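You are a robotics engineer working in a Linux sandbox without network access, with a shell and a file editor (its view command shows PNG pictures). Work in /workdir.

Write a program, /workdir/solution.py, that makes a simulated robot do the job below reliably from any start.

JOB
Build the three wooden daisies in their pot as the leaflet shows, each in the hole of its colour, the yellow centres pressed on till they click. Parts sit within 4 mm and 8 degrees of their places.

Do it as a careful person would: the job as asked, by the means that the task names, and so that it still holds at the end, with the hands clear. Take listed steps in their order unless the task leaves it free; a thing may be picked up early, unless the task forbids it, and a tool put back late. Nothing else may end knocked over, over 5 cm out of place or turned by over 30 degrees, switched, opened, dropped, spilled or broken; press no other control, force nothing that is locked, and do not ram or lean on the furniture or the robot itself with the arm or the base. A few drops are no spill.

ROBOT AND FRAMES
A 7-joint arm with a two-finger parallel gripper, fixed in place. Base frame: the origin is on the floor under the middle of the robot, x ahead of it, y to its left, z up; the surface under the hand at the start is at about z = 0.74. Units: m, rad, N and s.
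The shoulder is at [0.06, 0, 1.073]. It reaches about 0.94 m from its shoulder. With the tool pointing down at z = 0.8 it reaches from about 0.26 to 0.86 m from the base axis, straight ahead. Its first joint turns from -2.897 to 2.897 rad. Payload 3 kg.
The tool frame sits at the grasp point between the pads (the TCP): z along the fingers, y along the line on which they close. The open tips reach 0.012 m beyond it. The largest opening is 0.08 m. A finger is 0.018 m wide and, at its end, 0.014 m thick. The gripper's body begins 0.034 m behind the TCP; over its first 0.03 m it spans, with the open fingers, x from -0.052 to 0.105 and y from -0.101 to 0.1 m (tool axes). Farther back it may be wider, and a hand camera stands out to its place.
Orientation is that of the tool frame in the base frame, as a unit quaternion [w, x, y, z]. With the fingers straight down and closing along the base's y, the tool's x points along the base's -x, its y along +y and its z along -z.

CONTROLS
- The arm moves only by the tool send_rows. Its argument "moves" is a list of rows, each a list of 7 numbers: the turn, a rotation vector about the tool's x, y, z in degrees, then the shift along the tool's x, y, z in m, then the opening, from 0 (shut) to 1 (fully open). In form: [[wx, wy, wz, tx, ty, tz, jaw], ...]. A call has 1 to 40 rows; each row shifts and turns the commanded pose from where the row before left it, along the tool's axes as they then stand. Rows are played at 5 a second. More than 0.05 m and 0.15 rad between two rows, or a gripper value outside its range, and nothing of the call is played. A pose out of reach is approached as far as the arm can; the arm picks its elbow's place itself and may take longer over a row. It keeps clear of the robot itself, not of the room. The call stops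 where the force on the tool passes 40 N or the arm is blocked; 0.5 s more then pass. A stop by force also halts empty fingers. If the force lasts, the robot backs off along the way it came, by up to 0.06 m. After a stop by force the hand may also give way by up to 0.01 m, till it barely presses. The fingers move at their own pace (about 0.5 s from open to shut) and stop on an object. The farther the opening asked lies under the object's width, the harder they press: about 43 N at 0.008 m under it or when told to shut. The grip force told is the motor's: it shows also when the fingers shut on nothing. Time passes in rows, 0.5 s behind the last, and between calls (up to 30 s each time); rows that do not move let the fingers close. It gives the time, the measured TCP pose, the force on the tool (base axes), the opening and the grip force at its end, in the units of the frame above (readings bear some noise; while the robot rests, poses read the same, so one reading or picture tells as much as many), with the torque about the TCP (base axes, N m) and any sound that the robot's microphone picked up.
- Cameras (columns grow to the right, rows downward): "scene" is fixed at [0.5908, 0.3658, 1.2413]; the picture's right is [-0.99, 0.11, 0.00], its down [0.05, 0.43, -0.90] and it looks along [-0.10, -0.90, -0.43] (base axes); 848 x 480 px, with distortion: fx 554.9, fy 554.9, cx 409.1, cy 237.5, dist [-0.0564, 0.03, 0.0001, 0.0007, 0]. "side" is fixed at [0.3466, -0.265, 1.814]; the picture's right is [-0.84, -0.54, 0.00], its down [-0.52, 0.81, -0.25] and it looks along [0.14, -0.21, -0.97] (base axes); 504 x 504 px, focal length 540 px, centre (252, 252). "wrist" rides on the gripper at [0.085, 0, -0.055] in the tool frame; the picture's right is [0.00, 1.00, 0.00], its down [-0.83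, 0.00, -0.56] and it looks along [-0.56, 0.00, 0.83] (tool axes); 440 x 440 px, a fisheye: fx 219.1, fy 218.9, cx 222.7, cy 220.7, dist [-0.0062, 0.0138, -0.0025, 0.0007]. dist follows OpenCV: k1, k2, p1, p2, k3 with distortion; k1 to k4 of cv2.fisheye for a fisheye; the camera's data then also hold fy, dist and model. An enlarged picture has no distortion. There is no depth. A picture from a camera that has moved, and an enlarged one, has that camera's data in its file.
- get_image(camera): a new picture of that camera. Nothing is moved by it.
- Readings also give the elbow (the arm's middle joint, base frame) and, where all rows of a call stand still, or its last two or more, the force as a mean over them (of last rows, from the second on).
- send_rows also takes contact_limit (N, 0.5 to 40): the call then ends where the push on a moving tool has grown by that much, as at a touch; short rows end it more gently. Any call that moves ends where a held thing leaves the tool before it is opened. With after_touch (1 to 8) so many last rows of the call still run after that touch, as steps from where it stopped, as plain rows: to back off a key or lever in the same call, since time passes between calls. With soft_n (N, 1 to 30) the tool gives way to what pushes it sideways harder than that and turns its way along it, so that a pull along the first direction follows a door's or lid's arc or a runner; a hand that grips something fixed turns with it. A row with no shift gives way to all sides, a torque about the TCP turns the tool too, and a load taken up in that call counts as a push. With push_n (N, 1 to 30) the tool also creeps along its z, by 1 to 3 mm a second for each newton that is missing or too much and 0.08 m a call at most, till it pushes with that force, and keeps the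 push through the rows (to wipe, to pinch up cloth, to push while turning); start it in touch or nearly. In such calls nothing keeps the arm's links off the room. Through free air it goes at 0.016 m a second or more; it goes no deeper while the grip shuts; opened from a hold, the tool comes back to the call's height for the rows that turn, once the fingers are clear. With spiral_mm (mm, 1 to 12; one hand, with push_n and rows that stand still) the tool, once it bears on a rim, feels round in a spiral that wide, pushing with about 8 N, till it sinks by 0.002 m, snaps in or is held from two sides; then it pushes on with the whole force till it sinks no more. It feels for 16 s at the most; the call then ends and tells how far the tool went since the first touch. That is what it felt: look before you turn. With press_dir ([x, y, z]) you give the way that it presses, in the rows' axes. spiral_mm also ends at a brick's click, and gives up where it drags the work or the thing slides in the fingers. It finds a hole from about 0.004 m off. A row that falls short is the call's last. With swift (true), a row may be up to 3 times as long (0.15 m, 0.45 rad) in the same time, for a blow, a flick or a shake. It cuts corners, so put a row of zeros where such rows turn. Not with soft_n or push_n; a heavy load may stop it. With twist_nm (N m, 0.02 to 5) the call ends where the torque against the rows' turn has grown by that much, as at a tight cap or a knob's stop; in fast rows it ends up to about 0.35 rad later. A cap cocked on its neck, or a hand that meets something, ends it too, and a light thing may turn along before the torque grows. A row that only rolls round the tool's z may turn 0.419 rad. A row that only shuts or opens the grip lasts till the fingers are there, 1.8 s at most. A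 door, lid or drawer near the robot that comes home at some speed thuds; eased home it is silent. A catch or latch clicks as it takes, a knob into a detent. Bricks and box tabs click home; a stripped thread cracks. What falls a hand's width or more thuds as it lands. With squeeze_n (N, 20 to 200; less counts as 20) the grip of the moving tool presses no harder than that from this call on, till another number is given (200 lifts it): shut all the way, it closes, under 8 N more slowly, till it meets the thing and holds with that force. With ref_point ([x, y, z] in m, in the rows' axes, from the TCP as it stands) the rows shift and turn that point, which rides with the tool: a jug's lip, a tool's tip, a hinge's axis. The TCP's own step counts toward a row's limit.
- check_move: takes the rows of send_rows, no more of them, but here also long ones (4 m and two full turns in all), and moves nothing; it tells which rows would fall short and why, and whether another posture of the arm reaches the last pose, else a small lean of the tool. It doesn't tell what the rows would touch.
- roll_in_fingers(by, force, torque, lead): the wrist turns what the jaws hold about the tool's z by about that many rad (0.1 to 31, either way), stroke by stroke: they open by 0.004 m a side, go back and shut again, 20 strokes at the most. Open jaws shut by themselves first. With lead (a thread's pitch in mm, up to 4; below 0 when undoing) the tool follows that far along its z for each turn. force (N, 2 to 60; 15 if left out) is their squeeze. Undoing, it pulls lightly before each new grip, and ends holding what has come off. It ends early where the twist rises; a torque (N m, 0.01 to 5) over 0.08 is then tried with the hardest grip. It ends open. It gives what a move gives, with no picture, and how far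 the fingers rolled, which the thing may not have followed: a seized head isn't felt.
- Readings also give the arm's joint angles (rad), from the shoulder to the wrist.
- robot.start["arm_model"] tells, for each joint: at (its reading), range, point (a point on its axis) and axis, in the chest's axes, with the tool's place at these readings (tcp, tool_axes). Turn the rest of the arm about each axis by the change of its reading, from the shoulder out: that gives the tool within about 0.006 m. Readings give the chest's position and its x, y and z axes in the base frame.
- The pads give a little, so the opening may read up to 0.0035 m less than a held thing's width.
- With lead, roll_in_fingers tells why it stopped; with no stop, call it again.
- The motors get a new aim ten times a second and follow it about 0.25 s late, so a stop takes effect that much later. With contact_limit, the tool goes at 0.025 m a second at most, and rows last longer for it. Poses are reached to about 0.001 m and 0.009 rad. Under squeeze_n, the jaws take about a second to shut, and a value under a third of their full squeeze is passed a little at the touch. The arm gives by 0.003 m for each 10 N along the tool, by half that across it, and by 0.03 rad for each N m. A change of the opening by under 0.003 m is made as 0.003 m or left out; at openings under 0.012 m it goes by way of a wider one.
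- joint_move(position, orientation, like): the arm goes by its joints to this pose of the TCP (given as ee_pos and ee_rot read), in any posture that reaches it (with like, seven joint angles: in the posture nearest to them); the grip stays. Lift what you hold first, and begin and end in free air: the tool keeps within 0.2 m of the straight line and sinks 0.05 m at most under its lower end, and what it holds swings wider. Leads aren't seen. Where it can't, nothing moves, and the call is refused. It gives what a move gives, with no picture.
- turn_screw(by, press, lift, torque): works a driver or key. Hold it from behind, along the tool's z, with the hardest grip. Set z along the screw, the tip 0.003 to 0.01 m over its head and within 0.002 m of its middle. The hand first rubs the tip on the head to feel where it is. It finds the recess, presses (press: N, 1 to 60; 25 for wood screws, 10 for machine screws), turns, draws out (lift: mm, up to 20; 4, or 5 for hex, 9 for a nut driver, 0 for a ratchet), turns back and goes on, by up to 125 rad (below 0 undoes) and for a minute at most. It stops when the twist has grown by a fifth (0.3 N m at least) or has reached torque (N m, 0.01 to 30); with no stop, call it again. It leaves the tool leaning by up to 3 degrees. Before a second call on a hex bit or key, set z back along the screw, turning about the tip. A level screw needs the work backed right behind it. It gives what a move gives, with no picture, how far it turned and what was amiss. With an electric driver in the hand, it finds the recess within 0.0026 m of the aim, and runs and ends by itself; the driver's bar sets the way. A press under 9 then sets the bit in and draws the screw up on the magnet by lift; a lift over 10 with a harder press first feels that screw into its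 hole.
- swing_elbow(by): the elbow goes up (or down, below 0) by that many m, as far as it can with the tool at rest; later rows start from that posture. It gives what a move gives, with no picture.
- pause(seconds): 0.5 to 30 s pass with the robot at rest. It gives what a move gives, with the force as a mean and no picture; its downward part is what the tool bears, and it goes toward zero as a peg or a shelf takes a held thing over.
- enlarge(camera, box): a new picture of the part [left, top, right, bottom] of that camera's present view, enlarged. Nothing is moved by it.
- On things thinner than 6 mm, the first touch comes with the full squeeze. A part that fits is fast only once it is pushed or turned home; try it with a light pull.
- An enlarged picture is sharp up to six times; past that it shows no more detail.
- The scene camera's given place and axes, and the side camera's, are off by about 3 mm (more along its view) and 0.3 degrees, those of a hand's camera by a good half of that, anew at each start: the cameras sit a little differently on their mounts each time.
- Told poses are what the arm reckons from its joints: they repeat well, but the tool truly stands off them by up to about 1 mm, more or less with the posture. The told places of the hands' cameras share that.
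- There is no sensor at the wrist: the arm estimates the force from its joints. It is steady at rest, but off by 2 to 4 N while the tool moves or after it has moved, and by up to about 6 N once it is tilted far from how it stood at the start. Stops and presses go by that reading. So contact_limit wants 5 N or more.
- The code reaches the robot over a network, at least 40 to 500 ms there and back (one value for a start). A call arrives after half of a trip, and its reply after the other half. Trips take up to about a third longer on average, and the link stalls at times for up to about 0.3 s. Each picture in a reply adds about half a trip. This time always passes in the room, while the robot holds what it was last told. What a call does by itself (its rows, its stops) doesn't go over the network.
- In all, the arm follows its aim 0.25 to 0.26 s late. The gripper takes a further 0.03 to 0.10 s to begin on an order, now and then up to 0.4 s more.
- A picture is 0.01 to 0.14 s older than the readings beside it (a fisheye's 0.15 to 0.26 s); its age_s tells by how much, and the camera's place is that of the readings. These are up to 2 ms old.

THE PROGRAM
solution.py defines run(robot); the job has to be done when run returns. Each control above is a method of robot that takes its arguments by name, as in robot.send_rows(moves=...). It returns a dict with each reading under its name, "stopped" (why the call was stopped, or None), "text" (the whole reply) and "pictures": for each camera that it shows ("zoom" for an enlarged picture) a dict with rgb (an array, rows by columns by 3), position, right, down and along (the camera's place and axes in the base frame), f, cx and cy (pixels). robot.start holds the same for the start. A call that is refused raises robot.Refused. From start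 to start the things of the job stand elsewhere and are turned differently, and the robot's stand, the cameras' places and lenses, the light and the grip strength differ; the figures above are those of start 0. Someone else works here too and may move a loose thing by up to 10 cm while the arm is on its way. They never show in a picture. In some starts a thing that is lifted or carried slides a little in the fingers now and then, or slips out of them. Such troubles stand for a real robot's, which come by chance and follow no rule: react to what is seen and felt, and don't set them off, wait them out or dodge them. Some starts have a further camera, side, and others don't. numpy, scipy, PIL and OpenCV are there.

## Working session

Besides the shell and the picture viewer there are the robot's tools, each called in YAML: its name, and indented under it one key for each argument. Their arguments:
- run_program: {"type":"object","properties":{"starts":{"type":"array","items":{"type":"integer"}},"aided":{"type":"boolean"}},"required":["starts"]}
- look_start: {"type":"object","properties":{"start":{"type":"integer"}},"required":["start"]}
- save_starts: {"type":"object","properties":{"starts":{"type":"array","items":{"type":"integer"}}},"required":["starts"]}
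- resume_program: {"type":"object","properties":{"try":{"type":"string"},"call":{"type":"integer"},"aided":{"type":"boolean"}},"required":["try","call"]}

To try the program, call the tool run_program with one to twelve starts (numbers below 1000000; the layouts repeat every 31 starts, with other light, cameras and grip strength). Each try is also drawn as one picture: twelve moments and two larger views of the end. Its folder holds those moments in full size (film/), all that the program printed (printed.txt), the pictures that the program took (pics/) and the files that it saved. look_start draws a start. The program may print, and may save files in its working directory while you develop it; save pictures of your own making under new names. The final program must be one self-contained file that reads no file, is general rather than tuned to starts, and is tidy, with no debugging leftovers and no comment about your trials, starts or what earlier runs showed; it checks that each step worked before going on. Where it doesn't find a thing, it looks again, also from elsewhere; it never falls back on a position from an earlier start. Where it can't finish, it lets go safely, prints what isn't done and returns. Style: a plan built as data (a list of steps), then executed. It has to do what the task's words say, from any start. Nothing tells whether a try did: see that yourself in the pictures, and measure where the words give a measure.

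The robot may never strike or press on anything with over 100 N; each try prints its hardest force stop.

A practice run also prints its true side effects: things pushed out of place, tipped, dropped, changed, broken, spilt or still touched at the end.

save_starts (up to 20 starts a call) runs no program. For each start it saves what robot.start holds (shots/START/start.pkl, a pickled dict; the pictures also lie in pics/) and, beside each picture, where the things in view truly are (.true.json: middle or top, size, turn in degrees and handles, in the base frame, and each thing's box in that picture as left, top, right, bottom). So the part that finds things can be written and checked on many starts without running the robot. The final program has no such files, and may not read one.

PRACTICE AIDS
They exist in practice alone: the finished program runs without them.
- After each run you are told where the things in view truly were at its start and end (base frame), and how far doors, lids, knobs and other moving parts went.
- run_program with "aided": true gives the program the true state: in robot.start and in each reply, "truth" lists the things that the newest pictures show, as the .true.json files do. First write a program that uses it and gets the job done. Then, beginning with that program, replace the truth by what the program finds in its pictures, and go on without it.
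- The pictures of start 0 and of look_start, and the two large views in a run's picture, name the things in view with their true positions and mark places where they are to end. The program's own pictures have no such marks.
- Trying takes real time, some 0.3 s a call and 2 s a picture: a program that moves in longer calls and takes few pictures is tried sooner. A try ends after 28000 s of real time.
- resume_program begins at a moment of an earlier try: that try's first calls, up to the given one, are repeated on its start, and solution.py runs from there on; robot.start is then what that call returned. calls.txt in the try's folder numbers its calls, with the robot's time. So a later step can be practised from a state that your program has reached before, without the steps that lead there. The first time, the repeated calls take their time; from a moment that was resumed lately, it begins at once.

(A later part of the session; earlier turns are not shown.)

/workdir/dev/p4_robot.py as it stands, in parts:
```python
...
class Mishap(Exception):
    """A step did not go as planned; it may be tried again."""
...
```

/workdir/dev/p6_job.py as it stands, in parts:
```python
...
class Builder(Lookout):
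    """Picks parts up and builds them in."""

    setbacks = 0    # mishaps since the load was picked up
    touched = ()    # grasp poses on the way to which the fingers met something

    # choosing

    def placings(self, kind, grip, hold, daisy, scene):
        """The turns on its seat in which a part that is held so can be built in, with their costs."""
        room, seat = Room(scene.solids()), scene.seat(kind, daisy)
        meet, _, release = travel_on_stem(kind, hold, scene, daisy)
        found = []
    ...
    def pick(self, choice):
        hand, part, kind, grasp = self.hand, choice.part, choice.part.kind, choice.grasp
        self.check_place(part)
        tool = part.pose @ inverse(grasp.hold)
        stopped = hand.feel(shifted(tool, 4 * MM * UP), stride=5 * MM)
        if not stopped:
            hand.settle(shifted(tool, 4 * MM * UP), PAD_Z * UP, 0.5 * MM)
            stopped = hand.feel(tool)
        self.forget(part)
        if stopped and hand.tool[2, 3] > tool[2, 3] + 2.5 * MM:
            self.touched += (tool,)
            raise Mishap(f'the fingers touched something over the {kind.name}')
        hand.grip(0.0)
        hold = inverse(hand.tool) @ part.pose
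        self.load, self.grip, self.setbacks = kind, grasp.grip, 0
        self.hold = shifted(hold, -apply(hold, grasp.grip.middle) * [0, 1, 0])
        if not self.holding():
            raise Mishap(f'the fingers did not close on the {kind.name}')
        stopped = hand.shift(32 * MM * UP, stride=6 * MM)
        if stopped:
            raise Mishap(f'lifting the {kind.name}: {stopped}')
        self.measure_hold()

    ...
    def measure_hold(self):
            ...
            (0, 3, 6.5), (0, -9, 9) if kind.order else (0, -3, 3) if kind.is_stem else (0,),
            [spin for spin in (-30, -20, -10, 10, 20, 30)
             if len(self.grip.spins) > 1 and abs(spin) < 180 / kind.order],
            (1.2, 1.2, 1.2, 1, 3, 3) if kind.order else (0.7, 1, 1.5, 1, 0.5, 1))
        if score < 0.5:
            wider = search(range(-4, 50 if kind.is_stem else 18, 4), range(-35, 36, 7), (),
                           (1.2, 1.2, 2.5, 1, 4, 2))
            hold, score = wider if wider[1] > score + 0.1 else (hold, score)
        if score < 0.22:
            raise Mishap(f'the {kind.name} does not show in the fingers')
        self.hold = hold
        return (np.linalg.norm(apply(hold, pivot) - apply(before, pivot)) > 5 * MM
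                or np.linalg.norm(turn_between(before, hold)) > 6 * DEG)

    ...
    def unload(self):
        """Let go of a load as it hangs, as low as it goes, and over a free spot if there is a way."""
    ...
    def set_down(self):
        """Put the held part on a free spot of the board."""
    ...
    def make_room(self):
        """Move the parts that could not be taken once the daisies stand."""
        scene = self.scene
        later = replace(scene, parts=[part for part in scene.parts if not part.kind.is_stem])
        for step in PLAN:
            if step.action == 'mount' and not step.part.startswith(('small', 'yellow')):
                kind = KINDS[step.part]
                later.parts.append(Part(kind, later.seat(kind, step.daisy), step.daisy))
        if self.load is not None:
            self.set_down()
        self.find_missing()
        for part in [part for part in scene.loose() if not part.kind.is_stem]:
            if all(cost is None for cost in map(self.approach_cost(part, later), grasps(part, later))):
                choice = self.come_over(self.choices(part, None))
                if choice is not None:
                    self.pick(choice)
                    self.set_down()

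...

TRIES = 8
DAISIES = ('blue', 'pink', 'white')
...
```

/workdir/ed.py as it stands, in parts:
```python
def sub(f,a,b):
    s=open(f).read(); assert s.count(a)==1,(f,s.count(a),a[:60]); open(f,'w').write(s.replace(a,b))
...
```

```bash
cd /workdir && cat dev/p4_robot.py
```

```text
# ---------------------------------------------------------------- the hand

SQUEEZE = 36
TOUCH = 6


class Mishap(Exception):
    """A step did not go as planned; it may be tried again."""


class Hand:
    """Moves the tool, keeps its readings and takes the hand camera's pictures."""

    def __init__(self, robot):
        self.robot, self.chain = robot, Chain(robot.start)
        self.lens = robot.start['pictures']['wrist']
        self.read(robot.start)
        self.aim, self.jaw = self.tool, self.opening
        self.mount = inverse(self.tool) @ camera_pose(self.lens)
        self.mount_error, self.balance = np.zeros(3), np.ones(3)
        self.clicks = 0

    def read(self, reply):
        w, x, y, z = reply['ee_rot']
        self.tool = pose(reply['ee_pos'], Rotation.from_quat([x, y, z, w]).as_matrix())
        self.angles, self.opening = np.array(reply['joint angles']), reply['opening']
        self.force = np.array(reply['ft_force'])

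    def follow(self, poses, **options):
        """Go through the poses, one a row; gives the reason if the robot stopped."""
        jaw = float(np.clip(self.jaw / FULL_OPENING, 0, 1))
        for first in range(0, len(poses), 40):
            batch = poses[first:first + 40]
            rows = [[*(turn_between(A, B) / DEG).tolist(), *apply(inverse(A), B[:3, 3]).tolist(), jaw]
                    for A, B in zip([self.aim] + batch, batch)]
            reply = self.robot.send_rows(moves=rows, **options)
            self.read(reply)
            self.clicks += any(word in str(reply.get('heard')) for word in ('snap', 'click'))
            self.aim = self.tool if reply['stopped'] else batch[-1]
            if reply['stopped']:
                return reply['stopped']
        return None

    def go(self, legs):
        """Go along a route through free air."""
        poses = [T for leg in legs if leg for T in leg[2:-1:3] + [leg[-1]] * 2]
        stopped = self.follow(poses + poses[-1:])
        if not stopped and np.linalg.norm(self.tool[:3, 3] - self.aim[:3, 3]) > 3 * MM:
            stopped = self.follow([self.aim] * 3)
        if not stopped and np.linalg.norm(self.tool[:3, 3] - self.aim[:3, 3]) > 3 * MM:
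            miss, self.aim = inverse(self.tool) @ self.aim, self.tool
            stopped = 'it fell short' if np.linalg.norm(miss[:3, 3]) > 8 * MM else self.step(miss)
        if stopped:
            raise Mishap(f'the arm stopped on its way: {stopped}')

    def step(self, change, stride=0.02, **options):
        """Shift and turn the tool by a small pose change given in its own frame."""
        swing = turn_between(np.eye(4), change)
        count = int(max(np.linalg.norm(change[:3, 3]) / stride, np.linalg.norm(swing) / 0.06)) + 1
        return self.follow([self.aim @ pose(change[:3, 3] * t, turn(swing * t))
                            for t in np.arange(1, count + 1) / count], **options)

    def shift(self, by, stride=0.02, **options):
        return self.step(pose(by @ self.aim[:3, :3]), stride, **options)

    def feel(self, goal, stride=4 * MM, limit=TOUCH):
        """Go to a nearby pose, but stop at a touch."""
        return self.step(inverse(self.tool) @ goal, stride, contact_limit=limit)

    def settle(self, goal, pivot, within):
        """Correct the pose until a point that rides with the tool is right, seen from above."""
        for _ in range(8):
            miss = apply(goal, pivot) - apply(self.tool, pivot)
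            if np.hypot(*miss[:2]) < within and abs(miss[2]) < 1 * MM:
                return
            stopped = self.shift(0.75 * miss)
            if stopped:
                raise Mishap(f'the arm stopped: {stopped}')

    def grip(self, opening):
        self.jaw = opening
        self.follow([self.aim], squeeze_n=SQUEEZE)

    def shut(self):
        """Shut the empty fingers."""
        self.grip(0.0)
        if self.opening > 2.5 * MM:
            self.grip(self.opening + 12 * MM)
            raise Mishap('something is between the fingers')

    def lift_elbow(self):
        """Bring the elbow back up if it has wandered to one side."""
        if abs(self.angles[2]) > 0.45:
            self.read(self.robot.swing_elbow(by=0.2))
            self.aim = self.tool

    def view(self, picture):
        tool = camera_pose(picture) @ inverse(self.mount)
        camera = tool @ shifted(self.mount, self.mount_error)
        return View(picture, camera, tool, self.opening, self.balance)

    def overview(self):
        return self.view(self.robot.get_image(camera='wrist')['pictures']['wrist'])

    def close_up(self, point, radius):
        """An enlarged view of a ball in the room; the whole picture if that lies at its edge."""
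        whole = View(self.lens, self.tool @ shifted(self.mount, self.mount_error))
        pixel, size = whole.project(point), np.array(whole.rgb.shape[1::-1])
        off = np.linalg.norm(pixel - size / 2) / self.lens['f']
        if off > 50 * DEG:
            return self.overview()
        spread = min(np.arctan(radius / np.linalg.norm(point - whole.eye)), (72 * DEG - off) / 1.4)
        half = int(max(self.lens['f'] * spread, 34))
        corner = np.clip(pixel.round().astype(int) - half, 0, size - 2 * half)
        reply = self.robot.enlarge(camera='wrist', box=[*corner.tolist(), *(corner + 2 * half).tolist()])
        return self.view(reply['pictures']['zoom'])

    def measure_mount(self):
        """Find how far the camera sits off its told place from the open fingertips."""
        views = [self.close_up(apply(self.tool, (5 * MM, side * 47 * MM, 3 * MM)), 16 * MM)
                 for side in (1, -1)]
        tool = views[0].tool
        for view in views:
            view.hand = []
        T, score = fit(OPEN_FINGERTIPS, tool, views, (3, 3, 3, 0, 0, 0), reach=4 * MM)
        if score > 0.45:
            self.mount_error = self.mount_error - apply(inverse(tool), T[:3, 3])
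        return score > 0.45


# ---------------------------------------------------------------- the things on the table

@dataclass(eq=False)
class Part:
    kind: Kind
    pose: np.ndarray
    daisy: str = None       # the colour of the daisy that it is built into

    def middle(self):
        return apply(self.pose, self.kind.middle)


@dataclass(eq=False)
class Patch:
    """A patch of colour in a picture, laid on a level plane."""
    colour: str
    middle: np.ndarray
    area: float
    length: float
    direction: float
    eye: np.ndarray
    view: View = None

    def at_height(self, z):
        return self.eye + (self.middle - self.eye) * (z - self.eye[2]) / (self.middle[2] - self.eye[2])

    def kinds(self):
        """The parts that could make such a patch."""
        if self.colour in ('blue', 'pink', 'white') and self.area < max(0.3 * self.length ** 2, 3e-4):
            return []
        return [kind for kind in KINDS.values() if kind.colour == self.colour
                and 0.8 * kind.radius < self.length < 2.6 * kind.radius + 0.015]


@dataclass
class Scene:
    """Where everything is thought to be."""
    pot: np.ndarray = None
    board: np.ndarray = None
    leaflet: np.ndarray = None
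    parts: list = field(default_factory=list)

    def solids(self, but=()):
        if self.board is None:
            return [(TABLE, pose((0, 0, TABLE_Z + 0.2)))]
        things = [(POT.bulk, self.pot), (BOARD.bulk, self.board)]
        things += [] if self.leaflet is None else [(LEAFLET.bulk + [WALL], self.leaflet)]
        things += [(part.kind.bulk, part.pose) for part in self.parts if part not in but]
        return [(piece, T) for pieces, T in things for piece in pieces]

    def screens(self, but=()):
        """The solids that can hide a part."""
        return [(piece, T) for piece, T in self.solids(but) if piece not in (TABLE, PLATE)]

    def coloured(self, but=()):
        """The solids that show in the colours of the parts."""
        return [(piece, T) for piece, T in self.solids(but) if piece not in BOARD.bulk]

    def on_board(self, points, border=0.0):
        flat = apply(inverse(self.board), points)[..., :2]
        return (np.abs(flat) < PLATE.high[:2] - border).all(-1)

    def on_pot(self, points):
        return np.linalg.norm((points - self.pot[:3, 3])[..., :2], axis=-1) < POT_TOP_RADIUS

    def floor(self, points, border=0.0):
        """The height of the table, the board or the pot under these points."""
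        return self.board[2, 3] + (POT_HEIGHT * self.on_pot(points)
                                   - BOARD_THICKNESS * ~self.on_board(points, border))

    def support(self, point):
        """The height of what a part stands on at this point."""
        spot = apply(inverse(self.board), point) * [1, 1, 0] + 3 * MM * UP
        return self.floor(point) + RAIL_HEIGHT * any(rails.distance(spot) < 0 for rails in RAILS)

    def loose(self, kind=None):
        return [part for part in self.parts if part.daisy is None and kind in (None, part.kind)]

    def missing(self):
        have = [part.kind.name for part in self.parts]
        wanted = [step.part for step in PLAN if step.action == 'mount']
        return {name for name in wanted if have.count(name) < wanted.count(name)}

    def stack(self, daisy):
        return [part for part in self.parts if part.daisy == daisy]

    def seat(self, kind, daisy):
        """The pose in which a part belongs, on what the daisy has so far."""
        stack, spin = self.stack(daisy), spin_of(self.pot)
        if kind.is_stem:
            return upright(apply(self.pot, [*HOLES[daisy] * MM, -HOLE_DEPTH]), spin)
        stem = stack[0]
        if kind.name == 'leaf sleeve':
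            height, spin = HOLE_DEPTH, spin + LEAF_SPINS[daisy]
        else:
            height = stem.kind.neck + sum(part.kind.height for part in stack[2:])
        axes = stem.pose[:3, :3] @ turn((spin - spin_of(stem.pose)) * UP)
        return pose(apply(stem.pose, height * UP), axes)

    def lean(self, daisy, point):
        """Tip a daisy in its hole, so that its axis passes through a point."""
        stem = self.stack(daisy)[0].pose
        axes = turn(np.cross(stem[:3, 2], unit(point - stem[:3, 3]))) @ stem[:3, :3]
        change = pose(stem[:3, 3], axes) @ inverse(stem)
        for part in self.stack(daisy):
            part.pose = change @ part.pose


def patches(view, colours, middle, half, scene=None, known=(), grain=1.5 * MM):
    """The patches of these colours on a level square, but for those that known solids explain."""
    steps = np.arange(-half, half, grain)
    points = middle + np.stack([*np.meshgrid(steps, steps), np.zeros((len(steps),) * 2)], -1)
    pixels = view.project(points)
    seen, found = view.inside(pixels), []
    for colour in colours:
        mask = seen & (sample(view.likeness(colour), pixels) > 0.5)
        if colour == 'white':   # brighter than the board, and bluer than the table's wood
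            rgb, board = sample(view.rgb, pixels), seen & scene.on_board(points)
            mask &= rgb.max(2) > 1.4 * (np.percentile(rgb.max(2)[board], 40) if board.any() else 0)
            mask &= board | (rgb[..., 2] > 0.97 * rgb[..., 0])
        mask[mask] = ~view.hidden(view.eye + 1.3 * (points[mask] - view.eye), known, slack=-4 * MM)
        joined = cv2.dilate(mask.astype(np.uint8), np.ones((3, 3), np.uint8))
        count, labels = cv2.connectedComponents(joined)
        for label in range(1, count):
            spots = points[mask & (labels == label)]
            if len(spots) * grain ** 2 > (9 * MM) ** 2:
                direction = bearing(np.linalg.eigh(np.cov(spots[:, :2].T))[1][:, 1])
                found.append(Patch(colour, spots.mean(0), len(spots) * grain ** 2,
                                   np.ptp(spots @ level(direction)), direction, view.eye))
    return found


def pot_guesses(view):
    """Poses of the pot from pink and blue patches that lie as its rings do."""
    top = np.array([*(view.eye + 0.2 * unit(view.camera[:3, 2] * [1, 1, 0]))[:2],
                    TABLE_Z + BOARD_THICKNESS + POT_HEIGHT])
    rings = [patch for patch in patches(view, ('pink', 'blue'), top, 0.55)
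             if patch.length < 42 * MM]
    pink, blue = (np.array([*HOLES[colour], 0]) * MM for colour in ('pink', 'blue'))
    guesses = []
    for a, b in itertools.permutations(rings, 2):
        misfit = abs(np.linalg.norm(b.middle - a.middle) - np.linalg.norm(blue - pink))
        if (a.colour, b.colour) == ('pink', 'blue') and misfit < 10 * MM:
            spin = bearing(b.middle - a.middle) - bearing(blue - pink)
            place = (a.middle + b.middle - turn(spin * UP) @ (pink + blue)) / 2
            guesses.append((misfit + 0.3 * abs(a.length + b.length - 50 * MM), upright(place, spin)))
    return [T for _, T in sorted(guesses, key=lambda guess: guess[0])]


def tidy(kind, T):
    """The same pose of a round part, with its y axis level."""
    if kind.order:
        return T
    y = unit(np.cross(UP, T[:3, 2]) + 1e-3 * np.array([0, 1, 0]))
    x = unit(np.cross(y, T[:3, 2]))
    return pose(T[:3, 3], np.array([x, np.cross(T[:3, 2], x), T[:3, 2]]).T)


def resting_poses(kind, patch, scene):
    """The poses in which a part may lie under a patch, in rounds: the usual ones first, and last
    those in which it rests on other things."""
    def resting(leans, headings=(0,), spins=(0,), slides=(0,), lifts=(0,)):
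        for lean, heading, spin, slide, lift in itertools.product(leans, headings, spins, slides, lifts):
            axes = turn(heading * UP) @ turn([0, lean * DEG, 0]) @ turn(spin * UP)
            mass = (kind.neck / 2 + slide * MM) * UP if kind.is_stem else kind.middle
            height = floor + lift * MM + (axes @ mass)[2] - (kind.corners @ axes[2]).min()
            place = patch.at_height(height + 0.2 * (height - floor) * (not kind.is_stem))
            yield pose((*place[:2], height) - axes @ mass, axes)

    along, raised = patch.direction, (7, 14, 21)
    around, halfway = along + np.arange(0, 360, 30) * DEG, along + np.arange(0, 180, 30) * DEG
    floor = min(scene.support(patch.middle), patch.middle[2])
    if kind.is_stem:
        ends, away = (along, along + np.pi), unit((patch.middle - patch.eye) * [1, 1, 0])
        feet = [patch.at_height(floor) + (k * MM - patch.length / 2) * away for k in range(-20, 10, 6)]
        feet += [*apply(scene.board, RACK_SEATS)]
        return ([*resting([90], ends, slides=(0, -8, 8)), *map(upright, feet)],
                [*resting([90], ends, slides=range(-40, 41, 8), lifts=(0, 12, 24)),
                 *resting([50, 62, 76, 104, 118, 130], ends, slides=range(-16, 17, 8))], [])
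    if kind.name == 'yellow centre':
        return ([*resting([0, 180]), *resting([90, 114], around)], [],
                [*resting([0], lifts=raised), *resting([40, 100], around, lifts=(0, 10))])
    if kind.name == 'leaf sleeve':
        return ([*resting([0], spins=halfway)],
                [*resting([90], around, [np.pi / 2]), *resting([45], around), *resting([180], spins=halfway)],
                [*resting([0], spins=halfway, lifts=raised),
                 *resting([22, 65, 105, 140], around, np.arange(0, 180, 45) * DEG, lifts=(2,))])
    spins = np.arange(3) * 2 * np.pi / kind.order / 3
    flat = [0, 180] if kind.name.startswith('large') else [0]
    return ([*resting([0], spins=spins)],
            [*resting([24], around, spins), *resting(flat[1:], spins=spins)],
            [*resting(flat, spins=spins, lifts=raised), *resting([48, 70, 90], around, spins)])


def right_side_up(kind, T, view, screens):
    """A pose, turned over if need be: from above, a part has the same outline either way up,
    but a large bloom's green hub or a centre's dark hole shows only if it lies on top."""
    over = T @ pose(2 * kind.grips[0].middle, turn([np.pi, 0, 0]))
    foot_up, foot_down = sorted((T, over), key=lambda side: side[2, 2])
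    ring, hole = (apply(foot_up, circle(radius * MM, z * MM, 16)) for radius, z in ((5.5, 0), (1.2, 1)))
    ring = ring[~view.hidden(ring, screens)]
    if abs(T[2, 2]) < 0.7 or not len(ring):
        return T
    if kind.name == 'yellow centre':
        light = [sample(view.rgb.max(2), view.project(points)[None]) for points in (ring, hole)]
        return foot_up if light[1].min() < 0.5 * np.median(light[0]) else foot_down
    green = sample(view.likeness('green'), view.project(ring)[None])
    return foot_up if green.mean() > 0.6 else foot_down


def visible_share(kind, T, view, screens):
    points = apply(T, kind.skin)
    return np.mean(view.inside(view.project(points)) & ~view.hidden(points, screens, 1.5 * MM))


def refit(kind, T, views, scene, screens):
    """A loose part's pose, out of the floor, and set on its support if it stands upright."""
    T, score = fit(kind, T, views, (3, 3, 2, 4, 4, 6), 3 * MM, screens)
    corners, sight = apply(T, kind.corners), views[0].eye - T[:3, 3]
    floors = np.minimum(scene.floor(corners, 4 * MM), scene.floor(corners.mean(0), -kind.radius))
    sunk = (floors - corners[:, 2]).max()
    if 1.2 * MM < sunk < 8 * MM:
        T, score = fit(kind, shifted(T, sight * sunk / sight[2]), views, (2, 2, 0.2, 2, 2, 4),
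                       2.5 * MM, screens)
    over = T[2, 3] - scene.support(T[:3, 3])
    if lean_of(T) < (5 if kind.order else 10) * DEG and abs(over) < 3.5 * MM:
        stands = upright(T[:3, 3] - sight * over / sight[2], spin_of(T))
        return fit(kind, stands, views, (2, 2, 0.4, 0, 0, 4), 2.5 * MM, screens)
    return T, score


def identify(sightings, scene, screens):
    """The part that best explains the patches seen at one place, or None."""
    sightings = sorted(sightings, key=lambda patch: -patch.area)
    first, views = sightings[0], [patch.view for patch in sightings]
    best = 0.0, None, None
    kinds = [kind for kind in first.kinds() if not kind.is_stem or kind.name in scene.missing()]
    for round_ in range(3):
        for kind in (kind for kind in kinds if round_ < 2 or kind.name in scene.missing()):
            for guess in resting_poses(kind, first, scene)[round_]:
                T, score = fit(kind, guess, views[:2], (6, 6, 4, 9, 9, 12), 6 * MM, screens, most=110)
                shown = max(visible_share(kind, T, view, screens) for view in views[:2])
                if T[:3, 2] @ guess[:3, 2] > np.cos((20 if kind.order else 40) * DEG):
                    best = max(best, (score * min(1, shown / 0.6), kind, T), key=lambda entry: entry[0])
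        if best[0] > 0.55:
            break
    score, kind, T = best
    if score > 0.28:
        if kind.name.startswith(('large', 'yellow')):
            T = right_side_up(kind, T, views[0], screens)
        T, score = refit(kind, T, views, scene, screens)
    return Part(kind, tidy(kind, T)) if kind and score > (0.45 if kind.is_stem else 0.36) else None
```

```bash
cd /workdir && cat dev/p5_look.py; cat ed.py; cat dev/build.sh; cat dev/sab.py; cat lg.sh
```

```text
# ---------------------------------------------------------------- looking for things

class Lookout:
    """Carries the camera about the table and keeps the scene up to date."""

    def __init__(self, robot):
        self.hand, self.scene = Hand(robot), Scene()
        self.load = None        # the kind of part in the fingers
        self.grip = None        # where they have it
        self.hold = None        # its pose in the tool's frame
        self.last_seen = None   # where a part was last, before it went missing

    def skin(self):
        load = () if self.load is None else apply(self.hold, self.load.skin)
        return hand_skin(max(self.hand.opening, self.hand.jaw), load)

    def way_to(self, goal):
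        """The legs of a clear way to a goal, or None; it goes sideways under what hangs over its ends."""
        hand, room, skin, low = self.hand, Room(self.scene.solids()), self.skin(), self.load is not None
        legs = route(hand.chain, room, hand.angles, hand.aim, goal, skin, low)
        if legs is None:
            out, back = way_out(room, hand.aim, skin), way_out(room, goal, skin)
            if len(out + back) > 2:
                legs = route(hand.chain, room, hand.angles, out[-1], back[-1], skin, low)
                return legs and (out[1:], *legs, back[-2::-1])
        return legs

    def travel(self, goal):
        legs = self.way_to(goal)
        if legs is None:
            raise Mishap('there is no clear way')
        self.hand.go(legs)

    def look_at(self, point, distance, side=0.0):
        """Turn the camera on a point, from the robot's side or so far round from there."""
        hand, room = self.hand, Room(self.scene.solids())
        heading = bearing(point - hand.chain.shoulder) + side
        for farther, tilt in itertools.product((0, 0.06, 0.12), (-15, 0, 15)):
            axes = tool_axes(heading, tilt * DEG)
            eye = point - (distance + farther) * axes @ hand.mount[:3, 2]
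            goal = pose(eye - axes @ hand.mount[:3, 3], axes)
            costs = [awkwardness(hand.chain, room, goal, k * FULL_OPENING, 0.0) for k in (0, 0.5, 1)]
            legs = self.way_to(goal) if None not in costs and max(costs) < 0.8 else None
            if legs:
                hand.go(legs)
                return True
        return False

    def find_pot(self):
        """Find the pot roughly: from where the hand is, else from other places."""
        hand, start = self.hand, self.hand.tool[:3, 3].copy()
        for sweep in (None, 0.0, 0.5, -0.5, 1.0, -1.0, 1.5, -1.5):
            if sweep is not None:
                point = 0.68 * level(bearing(start) + sweep) + TABLE_Z * UP
                if not self.look_at(point, 0.45):
                    continue
            overview = hand.overview()
            for guess in pot_guesses(overview)[:5]:
                view = hand.close_up(guess[:3, 3], 0.085)
                T, score = fit(POT, guess, [view], (8, 8, 2, 0, 0, 8), 8 * MM)
                if score > 0.45 and view.enlarged:
                    return T, overview
        raise Mishap('the pot is not to be seen')

    def survey(self):
        """Measure the camera, the pot, the board, the leaflet and the stems; then find the rest."""
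        hand, scene = self.hand, self.scene
        hand.grip(FULL_OPENING)
        pot, overview = self.find_pot()
        scene.pot, scene.board = pot, pot @ inverse(POT_ON_BOARD)
        hand.balance = hand.balance * self.white_balance(overview)
        overviews, of_pot, of_seats, measured = [], [], [[] for _ in RACK_SEATS], False
        for x in (0.15, -0.07, -0.3):
            if self.look_at(apply(scene.board, (x, 0.03, 0)), 0.4):
                measured = measured or hand.measure_mount()
                overviews.append(hand.overview())
                of_pot.append(hand.close_up(pot[:3, 3], 0.08))
                for seat, views in zip(RACK_SEATS, of_seats):
                    if x < 0:
                        views.append(hand.close_up(apply(scene.board, seat + 0.085 * UP), 0.085))
        scene.pot, score = fit(POT, pot, of_pot, (5, 5, 4, 0, 0, 4), 5 * MM)
        if score < 0.35 or not measured:
            raise Mishap('the pot and the fingertips could not be measured')
        guess = scene.pot @ inverse(POT_ON_BOARD)
        scene.board = fit(BOARD, guess, overviews, (3, 3, 0, 0, 0, 1), 6 * MM,
                          [(POT.bulk[0], scene.pot)])[0]
        self.find_stems(of_seats)
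        self.find_leaflet(overviews)
        self.search_table()

    def white_balance(self, overview):
        """Gains for red, green and blue that give the board its bluish grey."""
        spots = [(x, y, 0) for x in np.arange(-0.39, 0.4, 0.02) for y in np.arange(-0.15, 0.16, 0.02)]
        points = apply(self.scene.board, spots)
        pixels = overview.project(points)
        pixels = pixels[overview.inside(pixels) & ~overview.hidden(points, self.scene.screens(), -0.005)]
        gains = np.array([0.93, 0.97, 1.1]) / np.median(sample(overview.rgb, pixels[None])[0], 0)
        return gains / gains.mean()

    def find_stems(self, of_seats):
        scene, stems = self.scene, [kind for kind in KINDS.values() if kind.is_stem]
        scene.parts = []
        fits = [{kind: fit(kind, upright(apply(scene.board, seat)), views,
                           (2, 2, 0.5, 1.5, 1.5, 0), 5 * MM, scene.screens(), pivot=np.zeros(3))
                 for kind in stems} for seat, views in zip(RACK_SEATS, of_seats)]
        order = max(itertools.permutations(stems),
                    key=lambda kinds: sum(found[kind][1] for found, kind in zip(fits, kinds)))
        scene.parts = [Part(kind, found[kind][0]) for found, kind in zip(fits, order)
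                       if found[kind][1] > 0.3]

    def find_leaflet(self, overviews):
        scene = self.scene
        fits = [fit(LEAFLET, scene.board @ pose((x, 0.187, -BOARD_THICKNESS)), overviews,
                    (15, 15, 0, 0, 0, 2), 15 * MM, scene.screens(), pivot=np.zeros(3))
                for x in np.arange(-0.15, 0.16, 0.025)]
        scene.leaflet = max(fits, key=lambda entry: entry[1])[0]

    def search_table(self):
        """Look over the whole table, and again from elsewhere while a part is missing."""
        board = self.scene.board
        for distance, side, places in (
                (0.36, 0.0, ((-0.3, -0.03), (0, 0.02), (0.27, 0.04))),
                (0.3, 0.7, ((0.35, 0), (0.1, 0.1), (-0.2, 0.1), (-0.35, -0.1))),
                (0.3, -0.7, ((-0.4, -0.25), (-0.1, -0.25), (0.3, -0.2), (0.4, 0.1), (0, 0.1),
                             (-0.35, 0.12)))):
            self.search([(apply(board, (x, y, 0)), distance, side) for x, y in places],
                        apply(board, (0, -0.05, 0)), 0.62)
            if not self.scene.missing():
                return

    def search_near(self, point, half=0.26):
        point = np.array([*point[:2], self.scene.board[2, 3]])
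        self.search([(point, 0.27, side) for side in (-0.6, 0.6)], point, half)

    def search_pot(self):
        top = self.scene.pot[:3, 3]
        self.search([(top, 0.27, side) for side in (-0.9, 0.0, 0.9)], top, 0.1)

    def find_missing(self):
        """Look for a lost part: first where it was last, in the end all over the table."""
        searches = [self.search_pot, self.search_table]
        if self.last_seen is not None:
            searches.insert(int(self.scene.on_pot(self.last_seen)), lambda: self.search_near(self.last_seen))
        for search in searches:
            if self.scene.missing():
                search()

    def search(self, lookouts, middle, half):
        """Add the parts seen from these lookouts on a level square, and drop those that have left."""
        hand, scene, groups = self.hand, self.scene, []
        on_pot = middle[2] > scene.board[2, 3] + POT_HEIGHT / 2
        middle = np.array([*middle[:2], scene.board[2, 3] + on_pot * POT_HEIGHT + 8 * MM])
        for lookout in lookouts:
            if lookout and not self.look_at(*lookout):
                continue
            overview = hand.overview()
            scene.parts = [part for part in scene.parts if not self.has_left(part, overview)]
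            colours = {KINDS[name].colour for name in self.scene.missing()} | set(() if on_pot else HUES)
            known = [entry for entry in scene.coloured() if not (on_pot and entry[0] in POT.bulk)]
            for patch in patches(overview, sorted(colours), middle, half, scene, known):
                x, y, _ = apply(inverse(scene.board), patch.middle)
                group = next((group for group in groups if group[0].colour == patch.colour and
                              np.linalg.norm(group[0].middle - patch.middle) < 0.022), [])
                if (patch.kinds() and len(group) < 3 and abs(x) < 0.58 and -0.45 < y < 0.33
                        and unit(patch.middle - overview.eye)[2] < -0.55
                        and (scene.on_pot(patch.middle) or not on_pot)):
                    patch.view = hand.close_up(patch.middle, max(0.04, patch.length - 0.02))
                if patch.view is not None and patch.view.enlarged:
                    groups += [] if group else [group]
                    group.append(patch)
        for group in sorted(groups, key=lambda group: -sum(patch.area for patch in group)):
            if not hidden(group[0].eye, group[0].middle[None], scene.coloured(), 0.0)[0]:
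                part = identify(group, scene, scene.screens())
                if part is not None:
                    scene.parts = [other for other in scene.parts if other.daisy or
                                   np.linalg.norm(other.middle() - part.middle()) > 0.012] + [part]

    def has_left(self, part, overview):
        """Whether a loose part ought to show in a view, and nothing of its colour does."""
        if part.daisy or part.kind.colour == 'white':
            return False
        points = apply(part.pose, part.kind.middle + 0.7 * (part.kind.skin - part.kind.middle))
        pixels = overview.project(points)
        shown = overview.inside(pixels, 30) & ~overview.hidden(points, self.scene.screens([part]), -3 * MM)
        return (shown.mean() > 0.7 and np.linalg.norm(part.middle() - overview.eye) < 0.45
                and sample(overview.likeness(part.kind.colour), pixels[None, shown]).mean() < 0.1)
def sub(f,a,b):
    s=open(f).read(); assert s.count(a)==1,(f,s.count(a),a[:60]); open(f,'w').write(s.replace(a,b))
def between(f,a,b,new):
    s=open(f).read(); assert s.count(a)==1,(f,s.count(a),a[:60]); i=s.index(a); j=s.index(b,i); open(f,'w').write(s[:i]+new+s[j:])
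G,V,P,R,L,J,D=('/workdir/dev/'+n+'.py' for n in 'p1_geom p2_vision p3_plan p4_robot p5_look p6_job dbg'.split())
#!/bin/bash
# usage: dev/build.sh [dbg] [extra file]
cd /workdir; cat dev/p[0-9]*.py $2 > solution.py; [ "$1" = dbg ] && cat dev/reg.py dev/dbg.py >> solution.py; python3 -c "import ast;ast.parse(open('solution.py').read())"; wc -l solution.py


# ======== practice only: let parts go on purpose, to try the recovery
import random, zlib
DROP={'stem':0.25,'sleeve':0.45,'bloom':0.55,'centre':0.5}; MISSPIN=0.1; SALT=5; UPTO=99
_rng=random.Random(); _B=[None]; _dropped=set()
_binit=Lookout.__init__
def _bi(self,robot):
    _binit(self,robot); _B[0]=self; _rng.seed(zlib.crc32(np.asarray(robot.start['pictures']['wrist']['rgb']).tobytes())+SALT)
Lookout.__init__=_bi
_go=Hand.go
def _sgo(self,legs):
    b=_B[0]
    if b is not None and b.load is not None and getattr(b,'sab',None):
        b.sab=False; poses=[T for leg in legs for T in leg]; k=max(1,int(_rng.random()*len(poses)))
        _go(self,[poses[:k]]); log('SABOTAGE drop',b.load.name,f'at {k}/{len(poses)}',self.tool[:3,3]*1000); _print('SABOTAGE drop',b.load.name,np.round(self.tool[:3,3],3))
        self.jaw=b.grip.width+6*MM; self.follow([self.aim]+poses[k:k+12:2]+[poses[min(k+12,len(poses)-1)]]*2); self.grip(0.0)
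        raise Mishap('the arm stopped on its way: the held thing left the tool')
    _go(self,legs)
Hand.go=_sgo
_mount=Builder.mount
def _smount(self,name,daisy):
    if (name,daisy) not in _dropped:
        _dropped.add((name,daisy)); self.sab=_rng.random()<DROP[name.split()[-1]]
        self.misspin=(name=='leaf sleeve' and _rng.random()<MISSPIN)*_rng.choice([-1,1])*_rng.uniform(7,35)*DEG
        if self.misspin: log('SABOTAGE spin',self.misspin/DEG); _print('SABOTAGE spin',round(self.misspin/DEG))
    LEAF_SPINS[daisy]+=self.misspin
    try: _mount(self,name,daisy)
    finally: LEAF_SPINS[daisy]-=self.misspin
Builder.mount=_smount

_carry0=carry_out
def carry_out(builder,step):
    if step in PLAN[UPTO:-1]: return True
    return _carry0(builder,step)
#!/bin/bash
# lg.sh run from-pattern [to-pattern]: condensed log
awk -v a="$2" -v b="${3:-ZZZZ}" '$0~a{on=1} on&&$0~b&&!($0~a){exit} on' /workdir/runs/$1*/log.txt | grep -v "route to.*\]\|squeeze_n.*\]  $\|rows .* {} .*\]  $" | sed 's/np.float64//g; s/ q \[[^]]*\]//; s/contact_limit/cl/; s/  */ /g; s/(true yaw/(yaw/' | cut -c1-${W:-200}
```

```bash
cd /workdir && python3 - <<'E'
from ed import *
sub(J,"""    touched = ()    # grasp""","""    unseen = False  # whether the load did not show in the fingers when it was last looked for
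    touched = ()    # grasp""")
sub(J,"self.load, self.grip, self.setbacks = kind, grasp.grip, 0","self.load, self.grip, self.setbacks, self.unseen = kind, grasp.grip, 0, False")
sub(J,"""        if score < 0.22:
            raise Mishap(f'the {kind.name} does not show in the fingers')""","""        self.unseen = score < 0.22
        if self.unseen:
            raise Mishap(f'the {kind.name} does not show in the fingers')""")
sub(J,"""        if self.load is not None:
            self.unload() if self.setbacks else self.set_down()
""","""        if self.load is not None and self.setbacks:
            self.unload()
        elif self.load is not None:
            self.set_down()
""")
sub(J,"TRIES = 8","TRIES = 10")
E
mkdir -p dev_v7 && cp dev/*.py dev_v7/ && dev/build.sh dbg && sed -n 285,316p dev/p6_job.py
```

```text
2318 solution.py
        scene, chain, found = self.scene, self.hand.chain, []
        room, others = Room(scene.solids()), Room(scene.solids([part]))
        things, middle = Room(scene.screens([part])), part.middle()
        skin = apply(part.pose, part.kind.skin)
        least = np.minimum(things.gaps(skin, 0.0), 0) - 1.5 * MM

        def openness(slide):
            place = np.array([*(middle + slide)[:2], scene.board[2, 3] + 50 * MM])
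            return (0.5 * things.gaps(place[None], 0.0, 0.1).min() - 0.1 * ~scene.on_board(place, 20 * MM)
                    + min(np.linalg.norm(place - apply(scene.board, BEHIND_POT)), 0.18))

        for way in map(level, np.arange(0, 360, 20) * DEG):
            slides = list(itertools.takewhile(lambda slide: (things.gaps(skin + slide, 0.0) > least).all(),
                                              np.outer(np.arange(0.01, 0.085, 0.01), way)))
            gains = [openness(slide) - openness(0.0) for slide in slides]
            ahead, aside = (skin - middle) @ way, (skin - middle) @ np.cross(UP, way)
            back = middle + (ahead[np.abs(aside) < 18 * MM].min() - RUN_UP) * way
            for heading, tilt, roll in itertools.product(range(0, 360, 30), range(-60, 61, 15), (0, -18, 18)):
                axes = tool_axes(bearing(way) + heading * DEG, tilt * DEG) @ turn([roll * DEG, 0, 0])
                if max(gains, default=0) < 2 * MM or abs(axes[:, 2] @ way) > 0.35:
                    continue
                tips = back - (np.abs(way @ axes[:, :2]) @ SHUT_TIPS) * way
                tips[2] = scene.floor(middle) + 3 * MM + np.abs(axes[2, :2]) @ SHUT_TIPS
                T = pose(tips - TIP_Z * axes[:, 2], axes)
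                cost = awkwardness(chain, room, T, 0.0, 0.035)
                reached = [] if cost is None else list(itertools.takewhile(
                    lambda k: awkwardness(chain, others, shifted(T, slides[k] + RUN_UP * way), 0.0, 0.0)
                    is not None, range(len(slides))))
                k = max(reached, key=gains.__getitem__, default=None)
                if k is not None and gains[k] > 2 * MM:
                    found.append((cost + (abs(tilt) + abs(roll)) / 60 - 300 * gains[k],
                                  [T] + straight(T, slides[k] + RUN_UP * way, 5 * MM)))
```

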